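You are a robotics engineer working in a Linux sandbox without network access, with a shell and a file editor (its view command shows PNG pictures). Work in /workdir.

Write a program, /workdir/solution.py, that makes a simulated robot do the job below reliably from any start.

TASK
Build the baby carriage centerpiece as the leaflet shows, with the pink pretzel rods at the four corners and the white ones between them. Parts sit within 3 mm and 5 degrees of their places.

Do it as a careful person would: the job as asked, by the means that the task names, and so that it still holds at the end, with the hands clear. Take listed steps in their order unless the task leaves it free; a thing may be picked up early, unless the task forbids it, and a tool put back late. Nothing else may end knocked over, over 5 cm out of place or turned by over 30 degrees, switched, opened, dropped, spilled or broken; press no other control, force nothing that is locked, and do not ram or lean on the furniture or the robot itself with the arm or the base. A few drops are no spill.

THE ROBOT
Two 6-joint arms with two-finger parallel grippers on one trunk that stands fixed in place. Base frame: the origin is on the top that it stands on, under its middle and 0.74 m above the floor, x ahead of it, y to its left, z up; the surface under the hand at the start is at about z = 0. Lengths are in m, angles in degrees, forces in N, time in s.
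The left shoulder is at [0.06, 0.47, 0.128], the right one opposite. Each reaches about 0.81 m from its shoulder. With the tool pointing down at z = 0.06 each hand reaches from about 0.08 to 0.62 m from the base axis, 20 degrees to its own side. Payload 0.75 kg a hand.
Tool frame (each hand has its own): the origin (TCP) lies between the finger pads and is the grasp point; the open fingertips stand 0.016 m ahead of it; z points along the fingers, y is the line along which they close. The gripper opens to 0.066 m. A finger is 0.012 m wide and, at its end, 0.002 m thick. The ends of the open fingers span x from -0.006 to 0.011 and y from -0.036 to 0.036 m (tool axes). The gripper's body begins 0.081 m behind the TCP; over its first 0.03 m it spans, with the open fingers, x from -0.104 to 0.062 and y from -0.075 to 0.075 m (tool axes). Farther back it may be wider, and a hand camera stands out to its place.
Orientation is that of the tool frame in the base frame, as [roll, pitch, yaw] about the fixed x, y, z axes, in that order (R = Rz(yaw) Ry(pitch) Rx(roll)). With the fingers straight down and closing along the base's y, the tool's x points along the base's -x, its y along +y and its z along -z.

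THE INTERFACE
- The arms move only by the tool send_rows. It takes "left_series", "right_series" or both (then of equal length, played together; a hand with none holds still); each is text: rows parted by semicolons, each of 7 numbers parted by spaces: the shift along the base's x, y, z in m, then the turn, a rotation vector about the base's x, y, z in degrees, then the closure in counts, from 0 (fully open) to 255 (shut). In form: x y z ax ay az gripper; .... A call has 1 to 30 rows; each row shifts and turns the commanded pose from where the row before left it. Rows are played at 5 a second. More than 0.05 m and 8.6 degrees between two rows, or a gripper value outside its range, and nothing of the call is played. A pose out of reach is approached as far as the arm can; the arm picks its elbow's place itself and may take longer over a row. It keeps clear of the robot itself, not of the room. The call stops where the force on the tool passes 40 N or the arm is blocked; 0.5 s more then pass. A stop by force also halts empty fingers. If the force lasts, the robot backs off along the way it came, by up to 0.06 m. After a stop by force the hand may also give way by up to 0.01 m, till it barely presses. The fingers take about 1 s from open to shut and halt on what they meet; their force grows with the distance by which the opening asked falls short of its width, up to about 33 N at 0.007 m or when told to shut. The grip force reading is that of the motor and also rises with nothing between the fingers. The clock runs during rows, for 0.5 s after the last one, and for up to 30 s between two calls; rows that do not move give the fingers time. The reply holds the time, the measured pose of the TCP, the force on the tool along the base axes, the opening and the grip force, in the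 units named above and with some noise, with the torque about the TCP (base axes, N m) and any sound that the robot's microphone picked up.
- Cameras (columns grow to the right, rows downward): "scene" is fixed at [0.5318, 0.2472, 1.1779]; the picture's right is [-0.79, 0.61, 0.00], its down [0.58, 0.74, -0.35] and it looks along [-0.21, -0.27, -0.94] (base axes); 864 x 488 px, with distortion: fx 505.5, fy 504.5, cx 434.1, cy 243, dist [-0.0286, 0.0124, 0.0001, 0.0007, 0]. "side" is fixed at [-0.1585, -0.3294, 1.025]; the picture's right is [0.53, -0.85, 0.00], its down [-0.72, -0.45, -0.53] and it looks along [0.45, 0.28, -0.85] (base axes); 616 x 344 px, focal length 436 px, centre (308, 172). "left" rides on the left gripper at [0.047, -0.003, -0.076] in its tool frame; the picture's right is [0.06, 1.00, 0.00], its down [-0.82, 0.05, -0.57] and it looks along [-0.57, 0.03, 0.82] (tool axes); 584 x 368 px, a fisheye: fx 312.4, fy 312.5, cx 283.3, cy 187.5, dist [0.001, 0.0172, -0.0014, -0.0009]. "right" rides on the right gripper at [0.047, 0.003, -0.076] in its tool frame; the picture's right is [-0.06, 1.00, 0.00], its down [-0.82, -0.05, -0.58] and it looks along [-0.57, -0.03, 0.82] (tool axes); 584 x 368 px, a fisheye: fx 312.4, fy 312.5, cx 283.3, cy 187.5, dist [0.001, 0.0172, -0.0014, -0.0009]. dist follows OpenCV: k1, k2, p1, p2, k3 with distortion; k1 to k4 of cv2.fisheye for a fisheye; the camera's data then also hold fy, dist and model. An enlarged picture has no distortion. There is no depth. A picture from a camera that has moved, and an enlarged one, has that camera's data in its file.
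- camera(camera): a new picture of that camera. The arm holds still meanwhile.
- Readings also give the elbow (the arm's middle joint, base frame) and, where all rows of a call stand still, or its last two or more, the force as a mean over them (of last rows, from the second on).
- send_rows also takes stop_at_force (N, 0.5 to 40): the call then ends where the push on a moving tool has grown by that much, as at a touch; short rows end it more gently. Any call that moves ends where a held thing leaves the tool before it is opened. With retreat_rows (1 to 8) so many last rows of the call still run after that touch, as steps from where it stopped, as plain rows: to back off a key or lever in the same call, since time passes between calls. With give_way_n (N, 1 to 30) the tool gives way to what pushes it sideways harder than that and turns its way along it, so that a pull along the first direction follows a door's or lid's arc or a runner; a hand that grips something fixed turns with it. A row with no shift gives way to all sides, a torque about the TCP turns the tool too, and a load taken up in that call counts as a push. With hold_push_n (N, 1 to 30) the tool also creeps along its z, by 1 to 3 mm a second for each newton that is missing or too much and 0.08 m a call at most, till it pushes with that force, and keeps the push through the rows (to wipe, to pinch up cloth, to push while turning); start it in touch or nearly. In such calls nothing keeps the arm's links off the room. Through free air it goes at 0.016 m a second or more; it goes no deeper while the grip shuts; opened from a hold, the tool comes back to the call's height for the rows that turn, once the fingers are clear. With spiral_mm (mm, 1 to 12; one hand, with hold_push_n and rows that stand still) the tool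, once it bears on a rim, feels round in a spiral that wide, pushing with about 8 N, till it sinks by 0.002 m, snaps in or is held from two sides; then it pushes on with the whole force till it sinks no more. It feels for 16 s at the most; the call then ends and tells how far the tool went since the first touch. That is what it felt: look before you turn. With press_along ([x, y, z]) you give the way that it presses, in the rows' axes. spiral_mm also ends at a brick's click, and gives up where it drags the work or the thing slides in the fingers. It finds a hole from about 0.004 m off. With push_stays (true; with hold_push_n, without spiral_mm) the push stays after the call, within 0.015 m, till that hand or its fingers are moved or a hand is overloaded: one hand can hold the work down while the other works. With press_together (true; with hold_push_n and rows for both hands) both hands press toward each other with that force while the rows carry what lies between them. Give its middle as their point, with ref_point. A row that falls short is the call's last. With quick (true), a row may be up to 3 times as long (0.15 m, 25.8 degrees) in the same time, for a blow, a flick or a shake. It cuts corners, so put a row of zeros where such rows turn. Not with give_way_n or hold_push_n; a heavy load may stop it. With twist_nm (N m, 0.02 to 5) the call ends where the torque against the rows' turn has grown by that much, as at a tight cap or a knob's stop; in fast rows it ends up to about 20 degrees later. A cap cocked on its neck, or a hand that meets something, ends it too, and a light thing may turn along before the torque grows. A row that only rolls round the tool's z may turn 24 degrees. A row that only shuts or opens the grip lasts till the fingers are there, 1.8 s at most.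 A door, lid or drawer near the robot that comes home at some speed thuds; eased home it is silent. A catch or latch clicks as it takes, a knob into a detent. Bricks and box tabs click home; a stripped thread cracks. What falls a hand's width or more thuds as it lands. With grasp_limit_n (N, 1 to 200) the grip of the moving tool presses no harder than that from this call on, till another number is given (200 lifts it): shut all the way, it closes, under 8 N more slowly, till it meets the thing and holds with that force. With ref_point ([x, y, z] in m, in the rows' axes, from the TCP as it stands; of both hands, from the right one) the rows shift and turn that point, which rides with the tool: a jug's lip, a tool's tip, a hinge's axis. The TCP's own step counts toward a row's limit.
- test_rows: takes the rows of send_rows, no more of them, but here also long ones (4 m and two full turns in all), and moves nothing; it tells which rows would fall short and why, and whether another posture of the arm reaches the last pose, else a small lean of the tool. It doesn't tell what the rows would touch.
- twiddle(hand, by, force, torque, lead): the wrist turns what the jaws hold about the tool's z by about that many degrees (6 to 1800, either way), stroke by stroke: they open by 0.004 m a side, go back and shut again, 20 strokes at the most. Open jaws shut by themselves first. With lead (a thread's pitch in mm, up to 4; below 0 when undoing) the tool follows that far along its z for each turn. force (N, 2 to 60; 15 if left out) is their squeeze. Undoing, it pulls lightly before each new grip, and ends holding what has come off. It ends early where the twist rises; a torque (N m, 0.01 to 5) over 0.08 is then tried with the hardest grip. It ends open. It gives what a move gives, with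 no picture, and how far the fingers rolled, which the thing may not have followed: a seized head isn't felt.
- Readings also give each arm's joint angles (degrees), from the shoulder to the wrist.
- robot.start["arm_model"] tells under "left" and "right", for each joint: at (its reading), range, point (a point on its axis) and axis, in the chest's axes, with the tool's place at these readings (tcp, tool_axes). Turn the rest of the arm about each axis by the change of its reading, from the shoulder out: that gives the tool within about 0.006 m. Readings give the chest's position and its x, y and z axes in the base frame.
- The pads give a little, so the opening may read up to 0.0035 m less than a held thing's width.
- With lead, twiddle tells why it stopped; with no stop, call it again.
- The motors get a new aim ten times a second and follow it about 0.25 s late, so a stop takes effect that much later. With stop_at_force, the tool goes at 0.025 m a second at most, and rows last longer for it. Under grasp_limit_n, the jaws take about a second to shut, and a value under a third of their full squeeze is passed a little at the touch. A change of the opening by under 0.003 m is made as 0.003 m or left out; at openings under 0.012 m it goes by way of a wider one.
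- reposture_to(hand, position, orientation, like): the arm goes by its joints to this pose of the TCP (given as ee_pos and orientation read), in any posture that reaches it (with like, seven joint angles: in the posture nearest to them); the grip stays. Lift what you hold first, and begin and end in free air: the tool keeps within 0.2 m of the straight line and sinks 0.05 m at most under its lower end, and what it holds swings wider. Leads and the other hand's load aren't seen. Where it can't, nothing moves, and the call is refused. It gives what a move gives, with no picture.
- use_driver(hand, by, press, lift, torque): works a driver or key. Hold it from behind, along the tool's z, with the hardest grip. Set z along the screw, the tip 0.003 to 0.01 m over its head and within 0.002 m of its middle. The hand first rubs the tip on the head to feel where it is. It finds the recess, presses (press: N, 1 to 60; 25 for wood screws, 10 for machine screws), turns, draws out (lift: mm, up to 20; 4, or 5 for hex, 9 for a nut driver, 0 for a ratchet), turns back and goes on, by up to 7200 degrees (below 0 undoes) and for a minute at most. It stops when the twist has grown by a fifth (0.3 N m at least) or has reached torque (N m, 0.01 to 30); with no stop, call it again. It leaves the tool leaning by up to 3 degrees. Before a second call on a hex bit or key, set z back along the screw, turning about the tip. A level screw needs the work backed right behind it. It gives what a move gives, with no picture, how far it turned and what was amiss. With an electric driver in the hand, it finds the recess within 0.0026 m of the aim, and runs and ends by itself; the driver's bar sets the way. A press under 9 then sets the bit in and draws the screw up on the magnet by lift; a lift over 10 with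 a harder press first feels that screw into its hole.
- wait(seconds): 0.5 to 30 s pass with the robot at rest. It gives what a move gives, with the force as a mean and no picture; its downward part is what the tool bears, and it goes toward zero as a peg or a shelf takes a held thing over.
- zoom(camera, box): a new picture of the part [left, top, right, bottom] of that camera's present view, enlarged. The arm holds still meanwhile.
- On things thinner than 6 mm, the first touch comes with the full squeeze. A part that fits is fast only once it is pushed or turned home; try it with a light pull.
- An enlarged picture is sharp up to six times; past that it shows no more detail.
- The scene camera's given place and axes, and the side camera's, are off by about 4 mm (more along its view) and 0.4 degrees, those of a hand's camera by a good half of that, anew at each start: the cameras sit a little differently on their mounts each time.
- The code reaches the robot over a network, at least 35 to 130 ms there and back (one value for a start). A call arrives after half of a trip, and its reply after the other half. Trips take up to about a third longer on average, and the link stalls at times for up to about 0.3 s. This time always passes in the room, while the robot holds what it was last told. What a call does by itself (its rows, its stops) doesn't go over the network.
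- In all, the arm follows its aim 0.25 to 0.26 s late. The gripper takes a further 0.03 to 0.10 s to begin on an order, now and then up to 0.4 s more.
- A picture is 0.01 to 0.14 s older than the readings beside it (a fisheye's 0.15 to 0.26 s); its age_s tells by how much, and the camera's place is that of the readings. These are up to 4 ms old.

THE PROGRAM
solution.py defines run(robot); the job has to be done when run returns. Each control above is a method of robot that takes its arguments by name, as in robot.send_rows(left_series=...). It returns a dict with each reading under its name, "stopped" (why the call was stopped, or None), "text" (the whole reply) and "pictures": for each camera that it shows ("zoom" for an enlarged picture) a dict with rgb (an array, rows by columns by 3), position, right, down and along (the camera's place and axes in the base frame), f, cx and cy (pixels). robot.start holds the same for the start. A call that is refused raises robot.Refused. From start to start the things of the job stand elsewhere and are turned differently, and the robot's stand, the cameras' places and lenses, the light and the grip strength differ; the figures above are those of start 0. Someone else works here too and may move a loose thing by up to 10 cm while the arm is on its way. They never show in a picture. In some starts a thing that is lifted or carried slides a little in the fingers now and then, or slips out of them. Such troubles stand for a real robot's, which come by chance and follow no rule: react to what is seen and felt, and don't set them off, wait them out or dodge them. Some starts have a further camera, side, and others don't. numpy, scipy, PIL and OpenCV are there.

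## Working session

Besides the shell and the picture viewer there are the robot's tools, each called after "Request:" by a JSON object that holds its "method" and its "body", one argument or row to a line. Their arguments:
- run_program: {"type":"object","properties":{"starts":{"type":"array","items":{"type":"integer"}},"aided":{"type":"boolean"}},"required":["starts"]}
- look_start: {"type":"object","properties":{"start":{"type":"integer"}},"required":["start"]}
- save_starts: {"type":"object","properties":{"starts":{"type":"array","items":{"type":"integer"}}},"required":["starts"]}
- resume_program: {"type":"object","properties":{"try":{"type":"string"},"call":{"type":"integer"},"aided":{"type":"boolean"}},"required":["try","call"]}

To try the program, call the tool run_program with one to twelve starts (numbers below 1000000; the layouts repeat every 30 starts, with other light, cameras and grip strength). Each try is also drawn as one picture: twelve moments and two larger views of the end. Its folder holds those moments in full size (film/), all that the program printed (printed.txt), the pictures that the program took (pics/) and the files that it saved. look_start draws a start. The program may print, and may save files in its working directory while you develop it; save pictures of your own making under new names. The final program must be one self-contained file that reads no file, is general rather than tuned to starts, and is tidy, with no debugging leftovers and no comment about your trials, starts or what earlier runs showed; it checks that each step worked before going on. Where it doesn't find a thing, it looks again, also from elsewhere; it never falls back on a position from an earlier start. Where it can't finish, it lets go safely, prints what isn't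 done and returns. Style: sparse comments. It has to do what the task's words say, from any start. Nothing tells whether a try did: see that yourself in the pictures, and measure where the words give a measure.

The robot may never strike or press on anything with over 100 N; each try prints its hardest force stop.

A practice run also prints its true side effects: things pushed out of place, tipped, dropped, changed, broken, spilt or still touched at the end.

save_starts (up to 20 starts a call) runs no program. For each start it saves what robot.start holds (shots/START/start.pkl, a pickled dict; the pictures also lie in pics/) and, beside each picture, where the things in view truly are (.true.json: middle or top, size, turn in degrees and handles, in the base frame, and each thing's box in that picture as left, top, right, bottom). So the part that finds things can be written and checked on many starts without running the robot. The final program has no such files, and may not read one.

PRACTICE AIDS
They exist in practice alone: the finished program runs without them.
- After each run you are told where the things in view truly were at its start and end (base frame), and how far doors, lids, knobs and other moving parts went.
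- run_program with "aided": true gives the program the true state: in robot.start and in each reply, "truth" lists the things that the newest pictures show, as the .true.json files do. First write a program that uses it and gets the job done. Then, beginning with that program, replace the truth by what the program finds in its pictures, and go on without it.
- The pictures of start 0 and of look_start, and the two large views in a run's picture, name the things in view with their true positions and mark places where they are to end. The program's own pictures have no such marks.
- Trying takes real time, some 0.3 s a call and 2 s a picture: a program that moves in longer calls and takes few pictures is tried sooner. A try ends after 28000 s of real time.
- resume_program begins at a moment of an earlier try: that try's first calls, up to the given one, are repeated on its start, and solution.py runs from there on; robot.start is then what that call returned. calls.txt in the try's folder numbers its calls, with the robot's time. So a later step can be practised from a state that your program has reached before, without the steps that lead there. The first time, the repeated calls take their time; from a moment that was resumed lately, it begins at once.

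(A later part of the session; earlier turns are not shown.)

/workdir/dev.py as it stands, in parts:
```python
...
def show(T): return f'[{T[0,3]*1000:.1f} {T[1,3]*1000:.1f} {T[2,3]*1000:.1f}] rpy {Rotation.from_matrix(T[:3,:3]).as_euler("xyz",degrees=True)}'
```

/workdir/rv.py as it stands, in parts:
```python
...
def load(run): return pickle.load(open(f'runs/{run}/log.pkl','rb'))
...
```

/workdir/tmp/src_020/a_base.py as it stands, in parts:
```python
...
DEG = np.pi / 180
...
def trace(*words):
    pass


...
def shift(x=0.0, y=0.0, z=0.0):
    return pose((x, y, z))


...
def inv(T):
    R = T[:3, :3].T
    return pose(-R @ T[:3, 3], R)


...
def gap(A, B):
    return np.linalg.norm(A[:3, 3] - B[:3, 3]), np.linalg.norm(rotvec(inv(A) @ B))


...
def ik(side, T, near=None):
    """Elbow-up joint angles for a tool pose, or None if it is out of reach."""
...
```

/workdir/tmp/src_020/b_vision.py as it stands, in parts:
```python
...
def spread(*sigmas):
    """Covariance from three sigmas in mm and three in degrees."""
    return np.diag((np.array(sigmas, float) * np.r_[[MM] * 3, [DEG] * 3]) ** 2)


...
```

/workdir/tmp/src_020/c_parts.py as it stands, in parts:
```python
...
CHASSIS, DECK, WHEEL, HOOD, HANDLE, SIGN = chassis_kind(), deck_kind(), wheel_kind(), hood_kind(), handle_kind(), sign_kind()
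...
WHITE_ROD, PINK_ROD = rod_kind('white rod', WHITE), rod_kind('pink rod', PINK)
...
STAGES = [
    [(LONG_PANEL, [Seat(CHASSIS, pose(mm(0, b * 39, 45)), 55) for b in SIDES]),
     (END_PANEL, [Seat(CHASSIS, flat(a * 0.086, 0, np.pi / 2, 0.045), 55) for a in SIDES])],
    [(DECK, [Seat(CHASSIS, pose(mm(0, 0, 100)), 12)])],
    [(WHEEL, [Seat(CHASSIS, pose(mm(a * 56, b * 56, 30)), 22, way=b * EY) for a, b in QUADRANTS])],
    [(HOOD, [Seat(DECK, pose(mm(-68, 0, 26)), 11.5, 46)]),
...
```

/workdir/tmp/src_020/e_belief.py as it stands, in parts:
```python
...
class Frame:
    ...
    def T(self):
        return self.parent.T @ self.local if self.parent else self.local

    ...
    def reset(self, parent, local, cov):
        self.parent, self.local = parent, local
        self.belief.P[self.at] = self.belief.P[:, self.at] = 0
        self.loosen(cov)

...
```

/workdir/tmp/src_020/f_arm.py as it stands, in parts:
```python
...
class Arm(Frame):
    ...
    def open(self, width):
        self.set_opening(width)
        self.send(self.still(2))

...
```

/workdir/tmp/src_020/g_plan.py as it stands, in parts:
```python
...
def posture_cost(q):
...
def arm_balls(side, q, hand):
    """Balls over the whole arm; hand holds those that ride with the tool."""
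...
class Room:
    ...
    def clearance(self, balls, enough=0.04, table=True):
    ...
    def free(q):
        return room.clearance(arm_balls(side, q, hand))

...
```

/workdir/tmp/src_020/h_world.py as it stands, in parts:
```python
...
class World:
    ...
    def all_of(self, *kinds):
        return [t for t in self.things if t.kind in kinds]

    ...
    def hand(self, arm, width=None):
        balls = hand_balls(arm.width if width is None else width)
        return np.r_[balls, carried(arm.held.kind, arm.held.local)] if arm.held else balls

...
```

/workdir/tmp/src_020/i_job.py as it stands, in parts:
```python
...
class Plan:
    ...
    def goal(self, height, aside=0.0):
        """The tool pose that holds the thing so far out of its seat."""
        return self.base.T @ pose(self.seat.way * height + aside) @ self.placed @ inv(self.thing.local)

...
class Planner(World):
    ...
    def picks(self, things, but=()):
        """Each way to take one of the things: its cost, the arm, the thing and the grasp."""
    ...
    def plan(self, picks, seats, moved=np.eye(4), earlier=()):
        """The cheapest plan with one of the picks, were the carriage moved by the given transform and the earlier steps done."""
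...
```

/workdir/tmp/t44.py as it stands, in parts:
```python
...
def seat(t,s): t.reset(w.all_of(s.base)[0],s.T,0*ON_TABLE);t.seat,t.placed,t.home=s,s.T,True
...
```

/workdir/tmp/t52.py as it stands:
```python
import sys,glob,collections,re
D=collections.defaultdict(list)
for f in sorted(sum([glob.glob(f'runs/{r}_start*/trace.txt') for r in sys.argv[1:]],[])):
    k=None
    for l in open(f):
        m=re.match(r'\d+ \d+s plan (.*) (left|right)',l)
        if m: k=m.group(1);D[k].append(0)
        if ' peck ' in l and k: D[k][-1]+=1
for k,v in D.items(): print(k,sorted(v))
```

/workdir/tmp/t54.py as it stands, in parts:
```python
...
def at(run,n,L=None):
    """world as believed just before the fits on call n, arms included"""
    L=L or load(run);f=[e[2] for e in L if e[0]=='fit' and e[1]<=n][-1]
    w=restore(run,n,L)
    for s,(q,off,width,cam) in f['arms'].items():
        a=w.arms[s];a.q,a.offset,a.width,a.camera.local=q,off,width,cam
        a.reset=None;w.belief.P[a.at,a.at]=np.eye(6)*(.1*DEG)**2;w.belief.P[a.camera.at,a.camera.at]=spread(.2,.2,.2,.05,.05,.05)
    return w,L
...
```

Request:
{"method": "run_program", "body": {
  "starts": [61,64,66,67,68,69,74,79]
}}

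```text
start 61: the program ran to its end; ended at 1761 s after 1079 calls; force stops 0; side effects: none; picture: runs/020_start61/film.png
truly, at the start (base frame, m): carriage chassis middle [0.33, -0.035, 0.056], turned -113.0 degrees; long side panel middle [0.353, 0.279, 0.035], turned -115.0 degrees; short end panel middle [0.327, 0.347, 0.035], turned -115.0 degrees; long side panel middle [0.4, 0.257, 0.035], turned -115.0 degrees; short end panel middle [0.284, 0.256, 0.035], turned -115.0 degrees; carriage wheel middle [0.238, 0.382, 0.035], turned -115.0 degrees; carriage wheel middle [0.2, 0.301, 0.035], turned -115.0 degrees; carriage wheel middle [0.279, 0.363, 0.035], turned -115.0 degrees; carriage wheel middle [0.241, 0.282, 0.035], turned -115.0 degrees; carriage deck middle [0.507, -0.308, 0.026], turned -7.0 degrees; carriage hood middle [0.299, -0.218, 0.03], turned -74.0 degrees; carriage handle middle [0.42, -0.426, 0.005], turned 7.0 degrees; heart sign middle [0.33, -0.333, 0.113], turned -91.0 degrees; pink pretzel rod middle [0.232, -0.302, 0.073], turned -91.0 degrees; white pretzel rod middle [0.276, -0.302, 0.073], turned -91.0 degrees; pink pretzel rod middle [0.276, -0.342, 0.073], turned -91.0 degrees
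truly, at the end (base frame, m): carriage chassis middle [0.219, -0.032, 0.056], turned 9.0 degrees; long side panel middle [0.226, -0.071, 0.072], turned 9.0 degrees; short end panel middle [0.135, -0.047, 0.072], turned 99.0 degrees; long side panel middle [0.213, 0.006, 0.072], turned 9.0 degrees; short end panel middle [0.304, -0.019, 0.072], turned 99.0 degrees; carriage wheel middle [0.265, 0.032, 0.029], turned 9.0 degrees; carriage wheel middle [0.284, -0.079, 0.029], turned -171.0 degrees; carriage wheel middle [0.173, -0.097, 0.029], turned -171.0 degrees; carriage wheel middle [0.155, 0.014, 0.029], turned 9.0 degrees; carriage deck middle [0.219, -0.032, 0.126], turned 10.0 degrees; carriage hood middle [0.152, -0.045, 0.156], turned 10.0 degrees; carriage handle middle [0.321, -0.014, 0.144], turned 10.0 degrees; heart sign middle [0.238, -0.029, 0.211], turned -170.0 degrees; pink pretzel rod middle [0.281, -0.056, 0.171], turned 150.0 degrees; white pretzel rod middle [0.201, -0.035, 0.171], turned 10.0 degrees; pink pretzel rod middle [0.206, -0.069, 0.171], turned -21.0 degrees
The carriage is built.
real 2334s cpu 210s calls 1079

start 64: the program ran to its end; ended at 2170 s after 1325 calls; force stops 0; side effects: none; picture: runs/020_start64/film.png
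truly, at the start (base frame, m): carriage chassis middle [0.378, 0.032, 0.056], turned -91.0 degrees; long side panel middle [0.362, 0.317, 0.035], turned -79.0 degrees; short end panel middle [0.302, 0.356, 0.035], turned -79.0 degrees; long side panel middle [0.413, 0.326, 0.035], turned -79.0 degrees; short end panel middle [0.32, 0.258, 0.035], turned -79.0 degrees; carriage wheel middle [0.209, 0.334, 0.035], turned -79.0 degrees; carriage wheel middle [0.226, 0.245, 0.035], turned -79.0 degrees; carriage wheel middle [0.254, 0.342, 0.035], turned -79.0 degrees; carriage wheel middle [0.27, 0.254, 0.035], turned -79.0 degrees; carriage deck middle [0.564, -0.227, 0.026], turned -115.0 degrees; carriage hood middle [0.371, -0.138, 0.03], turned -81.0 degrees; carriage handle middle [0.176, -0.159, 0.005], turned -171.0 degrees; heart sign middle [0.295, -0.284, 0.113], turned -56.0 degrees; pink pretzel rod middle [0.197, -0.314, 0.073], turned -56.0 degrees; white pretzel rod middle [0.233, -0.289, 0.073], turned -56.0 degrees; pink pretzel rod middle [0.256, -0.322, 0.073], turned -56.0 degrees
truly, at the end (base frame, m): carriage chassis middle [0.229, -0.043, 0.056], turned -161.0 degrees; long side panel middle [0.216, -0.005, 0.072], turned -161.0 degrees; long side panel middle [0.241, -0.08, 0.072], turned -161.0 degrees; short end panel middle [0.148, -0.07, 0.072], turned -71.0 degrees; carriage wheel middle [0.194, -0.114, 0.029], turned -161.0 degrees; carriage wheel middle [0.263, 0.029, 0.029], turned -160.0 degrees; carriage wheel middle [0.3, -0.078, 0.029], turned -161.0 degrees; carriage wheel middle [0.157, -0.008, 0.029], turned 19.0 degrees; carriage deck middle [0.228, -0.043, 0.126], turned -161.0 degrees; carriage hood middle [0.291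, -0.02, 0.156], turned -160.0 degrees; carriage handle middle [0.13, -0.077, 0.144], turned -161.0 degrees; heart sign middle [0.209, -0.049, 0.211], turned 19.0 degrees; pink pretzel rod middle [0.162, -0.029, 0.171], turned 4.0 degrees; white pretzel rod middle [0.22, -0.081, 0.171], turned -41.0 degrees; pink pretzel rod middle [0.185, -0.093, 0.171], turned -10.0 degrees; white pretzel rod middle [0.198, -0.017, 0.171], turned -71.0 degrees
The carriage is built.
real 3023s cpu 278s calls 1325

start 66: the program ran to its end; ended at 2541 s after 1537 calls; force stops 0; side effects: none; picture: runs/020_start66/film.png
truly, at the start (base frame, m): carriage chassis middle [0.36, 0.048, 0.056], turned -90.0 degrees; long side panel middle [0.367, 0.284, 0.035], turned -89.0 degrees; short end panel middle [0.314, 0.333, 0.035], turned -89.0 degrees; long side panel middle [0.419, 0.285, 0.035], turned -89.0 degrees; short end panel middle [0.316, 0.233, 0.035], turned -89.0 degrees; carriage wheel middle [0.22, 0.326, 0.035], turned -89.0 degrees; carriage wheel middle [0.221, 0.236, 0.035], turned -89.0 degrees; carriage wheel middle [0.264, 0.327, 0.035], turned -89.0 degrees; carriage wheel middle [0.266, 0.237, 0.035], turned -89.0 degrees; carriage deck middle [0.509, -0.325, 0.026], turned -96.0 degrees; carriage hood middle [0.335, -0.144, 0.03], turned -59.0 degrees; carriage handle middle [0.362, -0.496, 0.005], turned 71.0 degrees; heart sign middle [0.308, -0.36, 0.113], turned -87.0 degrees; pink pretzel rod middle [0.208, -0.335, 0.073], turned -87.0 degrees; white pretzel rod middle [0.252, -0.333, 0.073], turned -87.0 degrees; pink pretzel rod middle [0.254, -0.373, 0.073], turned -87.0 degrees
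truly, at the end (base frame, m): carriage chassis middle [0.22, -0.03, 0.056], turned 44.0 degrees; long side panel middle [0.246, -0.059, 0.072], turned -137.0 degrees; short end panel middle [0.283, 0.029, 0.072], turned -46.0 degrees; long side panel middle [0.193, -0.002, 0.072], turned -137.0 degrees; short end panel middle [0.157, -0.089, 0.072], turned -47.0 degrees; carriage wheel middle [0.218, -0.11, 0.029], turned -136.0 degrees; carriage wheel middle [0.221, 0.049, 0.029], turned -136.0 degrees; carriage wheel middle [0.299, -0.032, 0.029], turned -136.0 degrees; carriage wheel middle [0.14, -0.028, 0.029], turned -136.0 degrees; carriage deck middle [0.219, -0.031, 0.126], turned -136.0 degrees; carriage hood middle [0.268, 0.017, 0.156], turned -138.0 degrees; carriage handle middle [0.145, -0.103, 0.144], turned -136.0 degrees; heart sign middle [0.206, -0.045, 0.211], turned 44.0 degrees; pink pretzel rod middle [0.154, -0.047, 0.171], turned -91.0 degrees; white pretzel rod middle [0.181, -0.021, 0.171], turned 29.0 degrees; pink pretzel rod middle [0.201, -0.095, 0.171], turned 14.0 degrees
The carriage is built.
real 3614s cpu 339s calls 1537

start 67: the program ran to its end; ended at 2757 s after 1181 calls; force stops 0; side effects: none; picture: runs/020_start67/film.png
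truly, at the start (base frame, m): carriage chassis middle [0.316, -0.019, 0.056], turned -149.0 degrees; long side panel middle [0.314, 0.275, 0.035], turned -112.0 degrees; short end panel middle [0.285, 0.341, 0.035], turned -112.0 degrees; long side panel middle [0.363, 0.256, 0.035], turned -112.0 degrees; short end panel middle [0.248, 0.248, 0.035], turned -112.0 degrees; carriage wheel middle [0.195, 0.371, 0.035], turned -112.0 degrees; carriage wheel middle [0.161, 0.288, 0.035], turned -112.0 degrees; carriage wheel middle [0.236, 0.355, 0.035], turned -112.0 degrees; carriage wheel middle [0.203, 0.271, 0.035], turned -112.0 degrees; carriage deck middle [0.532, -0.277, 0.026], turned 21.0 degrees; carriage hood middle [0.342, -0.223, 0.03], turned -108.0 degrees; carriage handle middle [0.219, -0.181, 0.005], turned -16.0 degrees; heart sign middle [0.287, -0.346, 0.113], turned -77.0 degrees; pink pretzel rod middle [0.185, -0.338, 0.073], turned -77.0 degrees; white pretzel rod middle [0.228, -0.329, 0.073], turned -77.0 degrees; pink pretzel rod middle [0.236, -0.368, 0.073], turned -77.0 degrees
truly, at the end (base frame, m): carriage chassis middle [0.222, -0.024, 0.056], turned 9.0 degrees; long side panel middle [0.229, -0.062, 0.072], turned 9.0 degrees; short end panel middle [0.138, -0.038, 0.072], turned 99.0 degrees; long side panel middle [0.217, 0.015, 0.072], turned 9.0 degrees; short end panel middle [0.308, -0.011, 0.072], turned 99.0 degrees; carriage wheel middle [0.269, 0.04, 0.029], turned 9.0 degrees; carriage wheel middle [0.286, -0.071, 0.029], turned -171.0 degrees; carriage wheel middle [0.176, -0.088, 0.029], turned -171.0 degrees; carriage wheel middle [0.158, 0.023, 0.029], turned 9.0 degrees; carriage deck middle [0.222, -0.023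, 0.126], turned 9.0 degrees; carriage hood middle [0.155, -0.033, 0.156], turned 9.0 degrees; carriage handle middle [0.324, -0.007, 0.144], turned 9.0 degrees; heart sign middle [0.287, -0.346, 0.113], turned -77.0 degrees; pink pretzel rod middle [0.285, -0.047, 0.171], turned -36.0 degrees; white pretzel rod middle [0.205, -0.025, 0.171], turned 24.0 degrees; pink pretzel rod middle [0.21, -0.06, 0.171], turned -21.0 degrees
Stopped: there is no free way for the right arm.
Not in place: pink rod (2), sign (1).
real 3829s cpu 693s calls 1181

start 68: the program ran to its end; ended at 2041 s after 1163 calls; force stops 0; side effects: none; picture: runs/020_start68/film.png
truly, at the start (base frame, m): carriage chassis middle [0.239, -0.004, 0.056], turned 27.0 degrees; long side panel middle [0.373, 0.306, 0.035], turned -84.0 degrees; short end panel middle [0.316, 0.35, 0.035], turned -84.0 degrees; long side panel middle [0.425, 0.311, 0.035], turned -84.0 degrees; short end panel middle [0.327, 0.25, 0.035], turned -84.0 degrees; carriage wheel middle [0.222, 0.335, 0.035], turned -84.0 degrees; carriage wheel middle [0.232, 0.245, 0.035], turned -84.0 degrees; carriage wheel middle [0.267, 0.339, 0.035], turned -84.0 degrees; carriage wheel middle [0.276, 0.25, 0.035], turned -84.0 degrees; carriage deck middle [0.456, -0.233, 0.026], turned -89.0 degrees; carriage hood middle [0.262, -0.195, 0.03], turned -100.0 degrees; carriage handle middle [0.386, -0.494, 0.005], turned -34.0 degrees; heart sign middle [0.327, -0.372, 0.113], turned -86.0 degrees; pink pretzel rod middle [0.226, -0.349, 0.073], turned -86.0 degrees; white pretzel rod middle [0.27, -0.346, 0.073], turned -86.0 degrees; pink pretzel rod middle [0.273, -0.386, 0.073], turned -86.0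 degrees
truly, at the end (base frame, m): carriage chassis middle [0.218, -0.026, 0.056], turned 28.0 degrees; long side panel middle [0.199, 0.009, 0.072], turned 28.0 degrees; short end panel middle [0.294, 0.015, 0.072], turned -62.0 degrees; long side panel middle [0.236, -0.06, 0.072], turned -152.0 degrees; short end panel middle [0.142, -0.066, 0.072], turned -62.0 degrees; carriage wheel middle [0.195, -0.101, 0.029], turned -152.0 degrees; carriage wheel middle [0.24, 0.051, 0.029], turned -152.0 degrees; carriage wheel middle [0.294, -0.049, 0.029], turned -152.0 degrees; carriage wheel middle [0.142, -0.002, 0.029], turned -152.0 degrees; carriage deck middle [0.218, -0.026, 0.126], turned -152.0 degrees; carriage hood middle [0.278, 0.006, 0.156], turned -149.0 degrees; carriage handle middle [0.126, -0.075, 0.144], turned -152.0 degrees; heart sign middle [0.2, -0.036, 0.211], turned 28.0 degrees; pink pretzel rod middle [0.25, -0.047, 0.171], turned -17.0 degrees; white pretzel rod middle [0.216, -0.065, 0.171], turned -31.0 degrees; pink pretzel rod middle [0.182, -0.084, 0.171], turned -2.0 degrees
The carriage is built.
real 2779s cpu 249s calls 1163

start 69: the program ran to its end; ended at 1946 s after 1187 calls; force stops 0; side effects: none; picture: runs/020_start69/film.png
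truly, at the start (base frame, m): carriage chassis middle [0.259, 0.0, 0.056], turned 61.0 degrees; long side panel middle [0.359, 0.309, 0.035], turned -79.0 degrees; short end panel middle [0.299, 0.348, 0.035], turned -79.0 degrees; long side panel middle [0.41, 0.319, 0.035], turned -79.0 degrees; short end panel middle [0.317, 0.25, 0.035], turned -79.0 degrees; carriage wheel middle [0.206, 0.326, 0.035], turned -79.0 degrees; carriage wheel middle [0.223, 0.237, 0.035], turned -79.0 degrees; carriage wheel middle [0.251, 0.334, 0.035], turned -79.0 degrees; carriage wheel middle [0.267, 0.246, 0.035], turned -79.0 degrees; carriage deck middle [0.477, -0.283, 0.026], turned -105.0 degrees; carriage hood middle [0.292, -0.189, 0.03], turned -118.0 degrees; carriage handle middle [0.585, -0.484, 0.005], turned 141.0 degrees; heart sign middle [0.349, -0.369, 0.113], turned -98.0 degrees; pink pretzel rod middle [0.255, -0.325, 0.073], turned -98.0 degrees; white pretzel rod middle [0.299, -0.332, 0.073], turned -98.0 degrees; pink pretzel rod middle [0.293, -0.371, 0.073], turned -98.0 degrees
truly, at the end (base frame, m): carriage chassis middle [0.217, -0.032, 0.056], turned 11.0 degrees; long side panel middle [0.209, 0.007, 0.072], turned -169.0 degrees; short end panel middle [0.301, -0.015, 0.072], turned -79.0 degrees; long side panel middle [0.224, -0.07, 0.072], turned -169.0 degrees; short end panel middle [0.132, -0.048, 0.072], turned -79.0 degrees; carriage wheel middle [0.173, -0.097, 0.029], turned -169.0 degrees; carriage wheel middle [0.261, 0.034, 0.029], turned -169.0 degrees; carriage wheel middle [0.283, -0.077, 0.029], turned -169.0 degrees; carriage wheel middle [0.151, 0.013, 0.029], turned 11.0 degrees; carriage deck middle [0.217, -0.032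, 0.126], turned -169.0 degrees; carriage hood middle [0.284, -0.018, 0.156], turned -169.0 degrees; carriage handle middle [0.115, -0.05, 0.144], turned -169.0 degrees; heart sign middle [0.196, -0.035, 0.211], turned -169.0 degrees; pink pretzel rod middle [0.166, -0.076, 0.171], turned 161.0 degrees; white pretzel rod middle [0.203, -0.068, 0.171], turned -34.0 degrees; pink pretzel rod middle [0.153, -0.008, 0.171], turned -5.0 degrees
The carriage is built.
real 2636s cpu 242s calls 1187

start 74: the program ran to its end; ended at 1760 s after 1096 calls; force stops 0; side effects: none; picture: runs/020_start74/film.png
truly, at the start (base frame, m): carriage chassis middle [0.376, -0.006, 0.056], turned 78.0 degrees; long side panel middle [0.376, 0.28, 0.035], turned -86.0 degrees; short end panel middle [0.321, 0.327, 0.035], turned -86.0 degrees; long side panel middle [0.428, 0.284, 0.035], turned -86.0 degrees; short end panel middle [0.327, 0.227, 0.035], turned -86.0 degrees; carriage wheel middle [0.227, 0.316, 0.035], turned -86.0 degrees; carriage wheel middle [0.232, 0.226, 0.035], turned -86.0 degrees; carriage wheel middle [0.272, 0.319, 0.035], turned -86.0 degrees; carriage wheel middle [0.277, 0.229, 0.035], turned -86.0 degrees; carriage deck middle [0.535, -0.364, 0.026], turned -48.0 degrees; carriage hood middle [0.301, -0.206, 0.03], turned -51.0 degrees; carriage handle middle [0.171, -0.164, 0.005], turned 77.0 degrees; heart sign middle [0.345, -0.385, 0.113], turned -97.0 degrees; pink pretzel rod middle [0.251, -0.343, 0.073], turned -97.0 degrees; white pretzel rod middle [0.295, -0.349, 0.073], turned -97.0 degrees; pink pretzel rod middle [0.29, -0.388, 0.073], turned -97.0 degrees
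truly, at the end (base frame, m): carriage chassis middle [0.275, -0.031, 0.056], turned 24.0 degrees; long side panel middle [0.259, 0.005, 0.072], turned -156.0 degrees; short end panel middle [0.354, 0.005, 0.072], turned -66.0 degrees; long side panel middle [0.291, -0.067, 0.072], turned -156.0 degrees; short end panel middle [0.196, -0.066, 0.072], turned -66.0 degrees; carriage wheel middle [0.247, -0.105, 0.029], turned -156.0 degrees; carriage wheel middle [0.303, 0.043, 0.029], turned -155.0 degrees; carriage wheel middle [0.349, -0.059, 0.029], turned -156.0 degrees; carriage wheel middle [0.201, -0.002, 0.029], turned 24.0 degrees; carriage deck middle [0.275, -0.031, 0.126], turned -155.0 degrees; carriage hood middle [0.337, -0.002, 0.156], turned -155.0 degrees; carriage handle middle [0.181, -0.074, 0.144], turned -155.0 degrees; heart sign middle [0.257, -0.039, 0.211], turned 25.0 degrees; pink pretzel rod middle [0.306, -0.055, 0.171], turned 145.0 degrees; white pretzel rod middle [0.272, -0.07, 0.171], turned -20.0 degrees; pink pretzel rod middle [0.236, -0.086, 0.171], turned -5.0 degrees
The carriage is built.
real 2479s cpu 256s calls 1096

start 79: the program ran to its end; ended at 1922 s after 1127 calls; force stops 0; side effects: none; picture: runs/020_start79/film.png
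truly, at the start (base frame, m): carriage chassis middle [0.19, -0.073, 0.056], turned -2.0 degrees; long side panel middle [0.398, 0.273, 0.035], turned -82.0 degrees; short end panel middle [0.34, 0.315, 0.035], turned -82.0 degrees; long side panel middle [0.45, 0.28, 0.035], turned -82.0 degrees; short end panel middle [0.354, 0.216, 0.035], turned -82.0 degrees; carriage wheel middle [0.246, 0.296, 0.035], turned -82.0 degrees; carriage wheel middle [0.259, 0.207, 0.035], turned -82.0 degrees; carriage wheel middle [0.291, 0.303, 0.035], turned -82.0 degrees; carriage wheel middle [0.304, 0.214, 0.035], turned -82.0 degrees; carriage deck middle [0.465, -0.256, 0.026], turned -92.0 degrees; carriage hood middle [0.37, -0.081, 0.03], turned -66.0 degrees; carriage handle middle [0.093, -0.227, 0.005], turned -98.0 degrees; heart sign middle [0.36, -0.354, 0.113], turned -92.0 degrees; pink pretzel rod middle [0.263, -0.321, 0.073], turned -92.0 degrees; white pretzel rod middle [0.307, -0.322, 0.073], turned -92.0 degrees; pink pretzel rod middle [0.306, -0.362, 0.073], turned -92.0 degrees
truly, at the end (base frame, m): carriage chassis middle [0.221, -0.022, 0.056], turned 27.0 degrees; long side panel middle [0.202, 0.012, 0.072], turned 27.0 degrees; short end panel middle [0.297, 0.018, 0.072], turned -63.0 degrees; long side panel middle [0.238, -0.057, 0.072], turned -152.0 degrees; short end panel middle [0.145, -0.062, 0.072], turned -62.0 degrees; carriage wheel middle [0.197, -0.098, 0.029], turned 27.0 degrees; carriage wheel middle [0.145, 0.002, 0.029], turned -153.0 degrees; carriage wheel middle [0.296, -0.046, 0.029], turned 27.0 degrees; carriage wheel middle [0.244, 0.054, 0.029], turned 27.0 degrees; carriage deck middle [0.221, -0.022, 0.126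], turned -153.0 degrees; carriage hood middle [0.282, 0.009, 0.156], turned -153.0 degrees; carriage handle middle [0.129, -0.069, 0.144], turned -153.0 degrees; heart sign middle [0.203, -0.031, 0.211], turned 27.0 degrees; pink pretzel rod middle [0.154, -0.018, 0.171], turned 177.0 degrees; white pretzel rod middle [0.219, -0.061, 0.171], turned -33.0 degrees; pink pretzel rod middle [0.185, -0.079, 0.171], turned -2.0 degrees
The carriage is built.
real 2601s cpu 264s calls 1127
```

```bash
cd /workdir; ls runs/020_start61 runs/020_start61/film; sort -k2 -n tmp/mem.txt | tail -1; cat > tmp/sum.sh <<'E'
#!/bin/bash
for d in runs/$1_start*; do echo -n "${d#runs/}: "; grep -E " plan | shove |TROUBLE|touch up|detour|STOPPED" $d/trace.txt | awk '{printf "%s:%s ", $1,($3=="plan"?substr($4,1,2):substr($3,1,5))}'; echo; grep TROUBLE $d/trace.txt | cut -c1-90 | head -${2:-6}; done
E
chmod +x tmp/sum.sh; tmp/sum.sh 020; ./py tmp/t52.py 020
```

```text
runs/020_start61:
calls.txt
film
film.png
log.pkl
pics
printed.txt
solution.py
trace.txt

runs/020_start61/film:
00_0s.png
01_43s.png
02_103s.png
03_173s.png
04_274s.png
05_414s.png
06_584s.png
07_763s.png
08_940s.png
09_1171s.png
10_1447s.png
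11_1761s.png
17:11:55 1515 2469 198 198 184
020_start61: 25:shove 42:lo 75:lo 124:en 160:en 202:de 216:stopp 217:TROUB 224:de 274:shove 300:wh 348:wh 391:shove 424:wh 461:wh 512:shove 545:ho 584:ha 634:wh 675:wh 712:wh 747:wh 785:pi 829:pi 870:pi 909:pi 953:si 997:touch 1022:touch 
217 331s TROUBLE the deck slipped out of the fingers
020_start64: 21:shove 39:lo 90:lo 133:en 180:en 221:de 267:shove 291:wh 329:wh 368:shove 400:wh 437:wh 475:shove 512:touch 536:shove 574:touch 597:ho 640:shove 674:ha 711:shove 745:touch 772:touch 801:wh 845:wh 876:wh 910:wh 943:wh 980:pi 1014:pi 1055:pi 1091:pi 1129:si 1186:touch 1211:touch 1237:si 
020_start66: 23:shove 42:lo 79:lo 131:TROUB 131:shove 162:lo 194:en 230:en 273:de 320:shove 343:wh 383:wh 420:shove 451:wh 490:wh 524:shove 564:touch 587:touch 617:shove 657:touch 678:ho 717:shove 756:shove 797:wh 834:ha 886:shove 921:touch 942:wh 983:wh 1019:wh 1055:wh 1093:pi 1128:pi 1161:pi 1203:pi 1254:si 1451:touch 1476:touch 
131 227s TROUBLE a pose is out of the left arm's reach
020_start67: 23:shove 40:lo 96:lo 133:en 174:en 215:de 262:shove 285:wh 319:wh 358:shove 390:touch 411:wh 447:wh 488:touch 511:touch 536:wh 569:touch 589:touch 610:wh 646:shove 688:touch 711:ho 805:ha 847:wh 879:wh 914:wh 949:wh 991:pi 1024:pi 1058:pi 1076:TROUB 1076:pi 1080:TROUB 1080:pi 1084:TROUB 1084:pi 1088:TROUB 1088:pi 1092:TROUB 1092:pi 1096:TROUB 1096:pi 1100:TROUB 1100:pi 1104:TROUB 1104:pi 1108:TROUB 1108:pi 1112:TROUB 1112:pi 1116:TROUB 1116:pi 1120:TROUB 1120:pi 1124:TROUB 1124:pi 1128:TROUB 1128:pi 1132:TROUB 1132:pi 1136:TROUB 1136:pi 1140:TROUB 1140:pi 1144:TROUB 1144:pi 1148:TROUB 1148:pi 1152:TROUB 1152:pi 1156:TROUB 1156:pi 1160:TROUB 1160:pi 1164:TROUB 1164:pi 1168:TROUB 1168:pi 1172:TROUB 
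1076 1807s TROUBLE there is no free way for the right arm
1080 1844s TROUBLE there is no free way for the right arm
1084 1881s TROUBLE there is no free way for the right arm
1088 1919s TROUBLE there is no free way for the right arm
1092 1957s TROUBLE there is no free way for the right arm
1096 1994s TROUBLE there is no free way for the right arm
020_start68: 27:shove 43:lo 79:lo 124:en 161:en 202:de 205:TROUB 210:de 254:shove 276:wh 309:wh 341:shove 373:wh 413:wh 455:shove 500:touch 522:shove 558:ho 596:shove 628:ha 667:shove 700:touch 722:wh 754:wh 792:wh 827:wh 867:pi 901:pi 933:pi 970:pi 1010:si 1107:touch 
205 316s TROUBLE the deck is not where it was
020_start69: 27:lo 189:lo 233:en 269:en 310:de 356:shove 377:wh 409:wh 443:shove 475:wh 511:wh 556:shove 595:touch 621:touch 648:ho 687:shove 721:ha 725:TROUB 725:ha 763:wh 797:wh 835:wh 879:wh 917:touch 941:pi 974:pi 1008:pi 1045:pi 1049:TROUB 1055:pi 1101:si 
725 1223s TROUBLE the handle lies differently than was thought
1049 1744s TROUBLE the rod rack is not where it was
020_start74: 20:shove 39:lo 74:lo 122:en 163:en 208:de 252:shove 271:wh 310:wh 346:shove 378:wh 418:wh 462:shove 496:ho 537:ha 581:wh 616:wh 653:wh 690:wh 730:pi 763:pi 799:pi 835:pi 876:si 1039:touch 
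020_start79: 23:shove 42:lo 79:lo 125:en 162:en 203:de 252:shove 275:wh 309:wh 348:shove 381:wh 424:wh 469:shove 506:ho 552:shove 586:touch 610:ha 650:wh 684:wh 725:wh 762:wh 804:pi 838:pi 873:pi 908:pi 946:si 1047:touch 1073:touch 
long panel [1, 1, 1, 1, 1, 1, 1, 1, 1, 1, 1, 1, 1, 1, 2, 2, 11]
end panel [1, 1, 1, 1, 1, 1, 1, 1, 1, 1, 1, 1, 1, 1, 1, 1]
deck [0, 0, 1, 1, 1, 1, 1, 1, 1, 1]
wheel [1, 1, 1, 1, 1, 1, 1, 1, 1, 1, 1, 1, 1, 1, 1, 1, 1, 1, 1, 1, 1, 1, 1, 1, 1, 1, 1, 1, 1, 1, 1, 1, 1, 1, 1, 1]
hood [1, 1, 1, 1, 1, 1, 2, 6]
handle [0, 1, 1, 1, 1, 1, 1, 2, 2]
white rod [1, 1, 1, 1, 1, 1, 1, 1, 1, 1, 1, 1, 1, 1, 1, 1, 1, 1, 1, 1, 1, 1, 1, 1, 1, 1, 1, 1, 1, 1, 1, 1]
pink rod [0, 0, 0, 0, 0, 0, 0, 0, 0, 0, 0, 0, 0, 0, 0, 0, 0, 0, 0, 0, 0, 0, 0, 0, 0, 0, 1, 1, 1, 1, 1, 1, 1, 1, 1, 1, 1, 1, 1, 1, 1, 1, 1, 1, 1, 1, 1, 1, 1, 1, 1, 1, 1, 1, 1, 1]
sign [1, 1, 2, 3, 3, 6, 11, 12]
```

View /workdir/runs/020_start68/film.png

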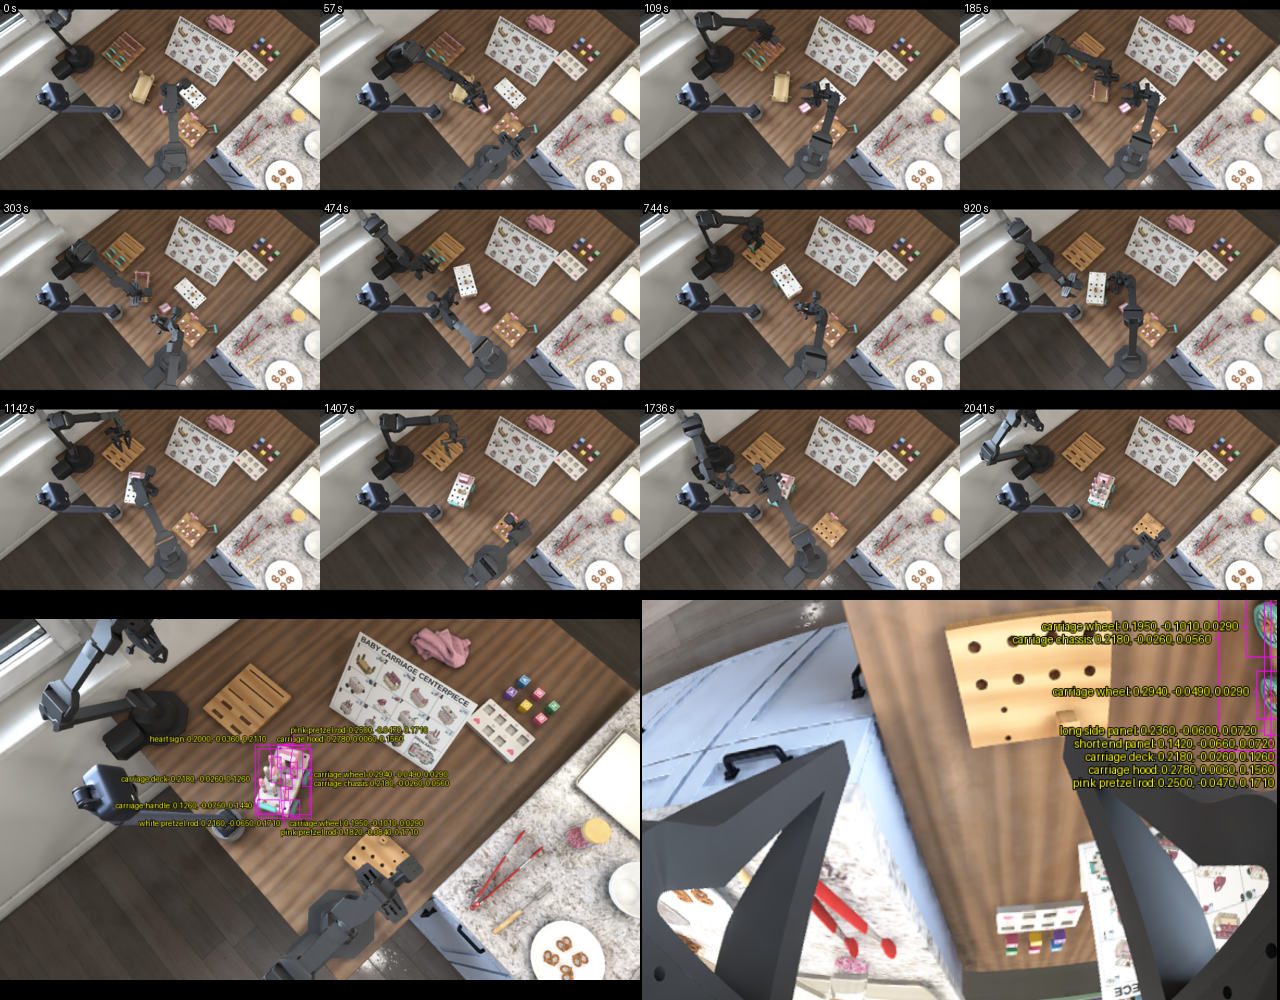

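```bash
cd /workdir; rm -f tmp/a.png; ./py - <<'E'
import cv2,numpy as np
ims=[]
for s in (68,61,66):
    im=cv2.imread(f'runs/020_start{s}/film.png')[620:980,0:640]
    m=(im[...,0]>200)&(im[...,2]>200)&(im[...,1]<90);y,x=np.nonzero(m);cx,cy=int(np.median(x)),int(np.median(y))
    ims.append(cv2.resize(im[cy-60:cy+60,cx-60:cx+60],None,fx=4.4,fy=4.4,interpolation=cv2.INTER_CUBIC))
cv2.imwrite('tmp/a.png',np.hstack(ims))
E
ls shots/0 shots/0/pics | head -20; python3 -c "
import json,glob
d=json.load(open(sorted(glob.glob('/workdir/shots/0/pics/*scene*.true.json')+glob.glob('/workdir/shots/0/*scene*.true.json'))[0]));print(json.dumps(d)[:1500])"
```

```text
shots/0:
pics
start.pkl

shots/0/pics:
000_left.json
000_left.png
000_left.true.json
000_right.json
000_right.png
000_right.true.json
000_scene.json
000_scene.png
000_scene.true.json
000_side.json
000_side.png
000_side.true.json
{"time_s": 0.0, "things": [{"name": "carriage chassis", "centre": [0.307, -0.012, 0.056], "size": [0.19, 0.144, 0.112], "yaw": -140.0, "tilt": 0, "foot_top_z": [0.0, 0.112], "box": [404, 226, 475, 320]}, {"name": "long side panel", "centre": [0.338, 0.28, 0.035], "size": [0.163, 0.004, 0.054], "yaw": -65.0, "tilt": 0, "foot_top_z": [0.008, 0.062], "box": [477, 367, 549, 406]}, {"name": "short end panel", "centre": [0.27, 0.303, 0.035], "size": [0.069, 0.004, 0.054], "yaw": -65.0, "tilt": 0, "foot_top_z": [0.008, 0.062], "box": [526, 366, 559, 384]}, {"name": "long side panel", "centre": [0.385, 0.302, 0.035], "size": [0.163, 0.004, 0.054], "yaw": -65.0, "tilt": 0, "foot_top_z": [0.008, 0.062], "box": [467, 389, 539, 428]}, {"name": "short end panel", "centre": [0.312, 0.213, 0.035], "size": [0.069, 0.004, 0.054], "yaw": -65.0, "tilt": 0, "foot_top_z": [0.008, 0.062], "box": [485, 345, 517, 364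]}, {"name": "carriage wheel", "centre": [0.186, 0.259, 0.035], "size": [0.055, 0.012, 0.055], "yaw": -65.0, "tilt": 0, "foot_top_z": [0.008, 0.063], "box": [544, 328, 569, 344]}, {"name": "carriage wheel", "centre": [0.223, 0.177, 0.035], "size": [0.055, 0.012, 0.055], "yaw": -65.0, "tilt": 0, "foot_top_z": [0.008, 0.063], "box": [508, 310, 532, 326]}, {"name": "carriage wheel", "centre": [0.226, 0.278, 0.035], "size": [0.055, 0.012, 0.055], "yaw": -65.0, "tilt": 0, "foot_top_z": [0.008, 0.063], "box": [536, 346, 562, 362]}, {"name": "carriage wheel", "centre": [0.264, 0.196, 0.035], "s
```

View /workdir/tmp/a.png

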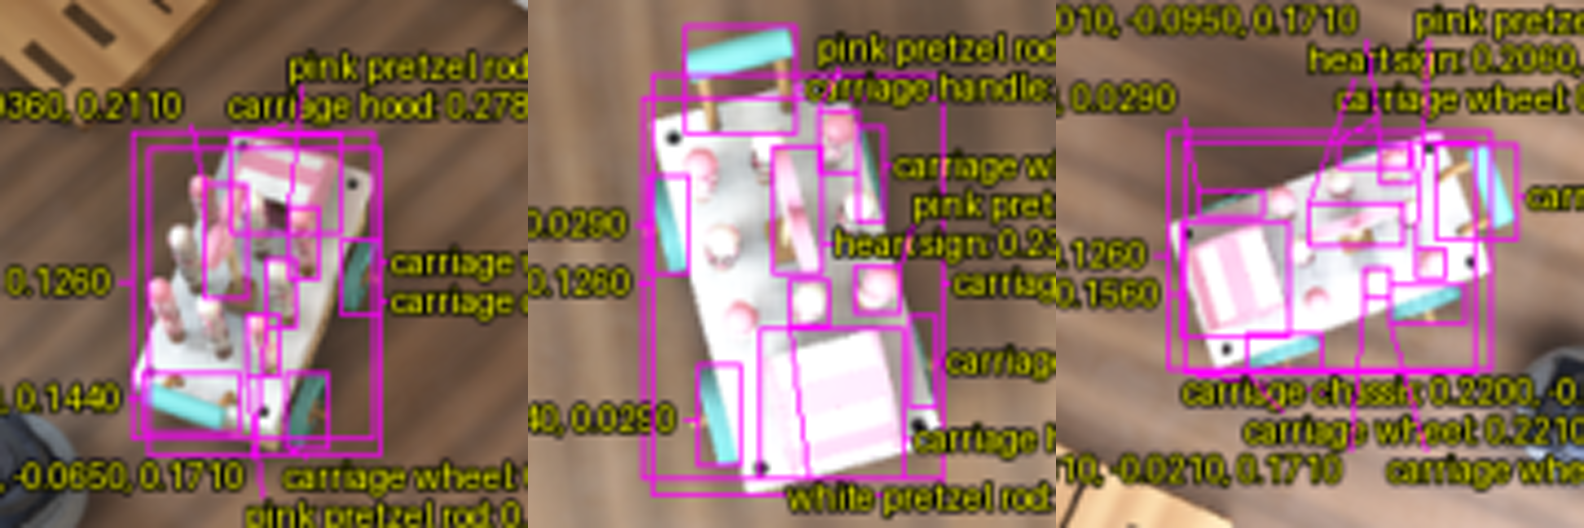

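```bash
cd /workdir; awk '$1>=1058 && $1<=1085' runs/020_start67/trace.txt | cut -c1-170; cat > tmp/t56.py <<'E'
import sys; sys.path.insert(0,'tmp')
from t54 import *
run='020_start67';L=load(run)
w,_=at(run,1076,L)
for s,a in w.arms.items():
    a.q=[e[4] for e in L if e[0]=='arm' and e[2]==s and e[1]<=1076][-1];a.width=[e[4][s+'_gripper_width'] for e in L if e[0]=='call' and e[1]<=1076 and s+'_gripper_width' in e[4]][-1];print(s,a.joints/DEG,show(a.T),a.width)
a=w.arms['right']
for t in w.things:
    if 'rod' in t.kind.name or t.kind in(SIGN,CHASSIS): print(t.kind.name,show(t.T),t.home)
r=min(w.all_of(PINK_ROD),key=lambda t:gap(t.T,a.T)[0]+abs(t.T[2,3]-.048));r.seat=None;r.reset(a,inv(a.T)@r.T,spread(1,1,1,1,1,1));a.held=r
pickle.dump(0,open('/dev/null','wb'))
room=w.room(a);B=arm_balls('right',a.joints,w.hand(a));c=[room.clearance(b[None]) for b in B];i=np.argmin(c);print('start clearance',c[i],B[i],i,len(B))
for up in (0.01,.025,.05,.075,.1,.125):
    q=ik('right',shift(z=up)@a.T,a.joints);B=arm_balls('right',q,w.hand(a));c=[room.clearance(b[None]) for b in B];i=np.argmin(c);print(up,q/DEG,posture_cost(q),round(c[i],4),B[i],i)
p=w.plan(w.picks([r]),w.free(STAGES[3][3][1]));print(p.cost,p.seat.T[:3,3])
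for h in (.016,.046,.06,.08,.1):
    q=ik('right',p.goal(p.seat.stroke+h));B=arm_balls('right',q,w.hand(a));c=[room.clearance(b[None]) for b in B];i=np.argmin(c);print('goal',h,q/DEG,posture_cost(q),round(c[i],4),B[i],i)
E
./py tmp/t56.py
```

```text
1058 1747s inspect pink rod True [ 0.24  0.56  0.54 -0.53 -0.   -0.31] 1.3 0.53 doubt 0.2
1058 1747s plan pink rod right 0.96 [-18.  34.   6.] tilt 15.0
1065 1767s close in pink rod 0.69 [  1.13  -1.15 -45.19  -0.35  -0.33   0.57]
1067 1769s close in pink rod 0.65 [  0.74  -0.94 -22.75  -0.15  -0.02  -0.08]
1071 1776s gripped pink rod 13.3 [-0.31 -0.43  0.53  0.15 -0.05 -0.13]
1072 1779s lifted 13.3
1072 1779s vantage left [-0.19  0.19  0.18] hidden 0.0 score 0.97
1076 1807s TROUBLE there is no free way for the right arm
1076 1807s plan pink rod right 0.94 [-18.  34.   6.] tilt 15.05
1076 1807s vantage left [-0.19  0.19  0.18] hidden 0.0 score 0.97
1080 1844s TROUBLE there is no free way for the right arm
1080 1844s plan pink rod right 0.94 [-18.  34.   6.] tilt 15.05
1080 1844s vantage left [-0.19  0.19  0.18] hidden 0.0 score 0.97
1084 1881s TROUBLE there is no free way for the right arm
1084 1881s plan pink rod right 0.94 [-18.  34.   6.] tilt 15.05
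1084 1881s vantage left [-0.19  0.19  0.18] hidden 0.0 score 0.97
left [  0.3  -49.99 115.02  -4.17 105.96   1.45] [171.6 456.6 296.2] rpy [-176.4     9.15  177.68] 0.0661
right [ 32.91 -32.47 131.84  -9.37  92.28 140.35] [199.6 -418.4 171.2] rpy [-179.71   14.93   73.18] 0.0133
chassis [220.5 -24.3 0.0] rpy [-0.27 -0.08  8.99] False
rod rack [286.7 -345.9 -0.4] rpy [  0.32  -0.15 -77.5 ] False
sign [286.6 -345.9 27.6] rpy [  0.32  -0.15 -77.5 ] False
white rod [202.6 -26.5 106.7] rpy [-0.17  0.4  24.51] True
pink rod [207.7 -60.5 106.5] rpy [  0.06   0.11 -20.9 ] True
white rod [244.4 -54.3 106.1] rpy [   0.28   -0.26 -140.81] True
white rod [234.3 12.6 106.4] rpy [  -0.06   -0.2  -140.11] True
pink rod [283.1 -48.0 106.8] rpy [ -0.58  -0.01 -36.26] True
white rod [277.6 -14.2 106.4] rpy [   0.     -0.13 -140.98] True
pink rod [201.0 -415.7 7.3] rpy [  0.22   0.23 -77.41] False
pink rod [210.0 -455.1 7.3] rpy [  0.32  -0.15 -77.5 ] False
start clearance -0.008101734081612046 [ 0.19 -0.41  0.01  0.  ] 66 105
0.01 [ 32.91 -32.79 130.11  -9.39  94.3  140.01] 0.0 -0.008 [ 0.21 -0.42  0.02  0.  ] 90
0.025 [ 32.91 -33.11 127.42  -9.44  97.27 139.52] 0.0 0.007 [ 0.21 -0.42  0.03  0.  ] 90
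0.05 [ 32.91 -33.28 122.75  -9.58 102.04 138.71] 0.0 0.0254 [ 0.2  -0.42  0.13  0.  ] 78
0.075 [ 32.91 -33.03 117.82  -9.78 106.66 137.89] 0.0 0.0255 [ 0.2  -0.42  0.14  0.  ] 77
0.1 [ 32.91 -32.4  112.61 -10.05 111.17 137.06] 0.0 0.0257 [ 0.2  -0.42  0.13  0.  ] 75
0.125 [ 32.91 -31.41 107.1  -10.4  115.62 136.19] 0.2049804743473665 0.0257 [ 0.2  -0.42  0.13  0.  ] 74Traceback (most recent call last):
  File "/workdir/tmp/t56.py", line 15, in <module>
    p=w.plan(w.picks([r]),w.free(STAGES[3][3][1]));print(p.cost,p.seat.T[:3,3])
                                                         ^^^^^^
AttributeError: 'NoneType' object has no attribute 'cost'
```

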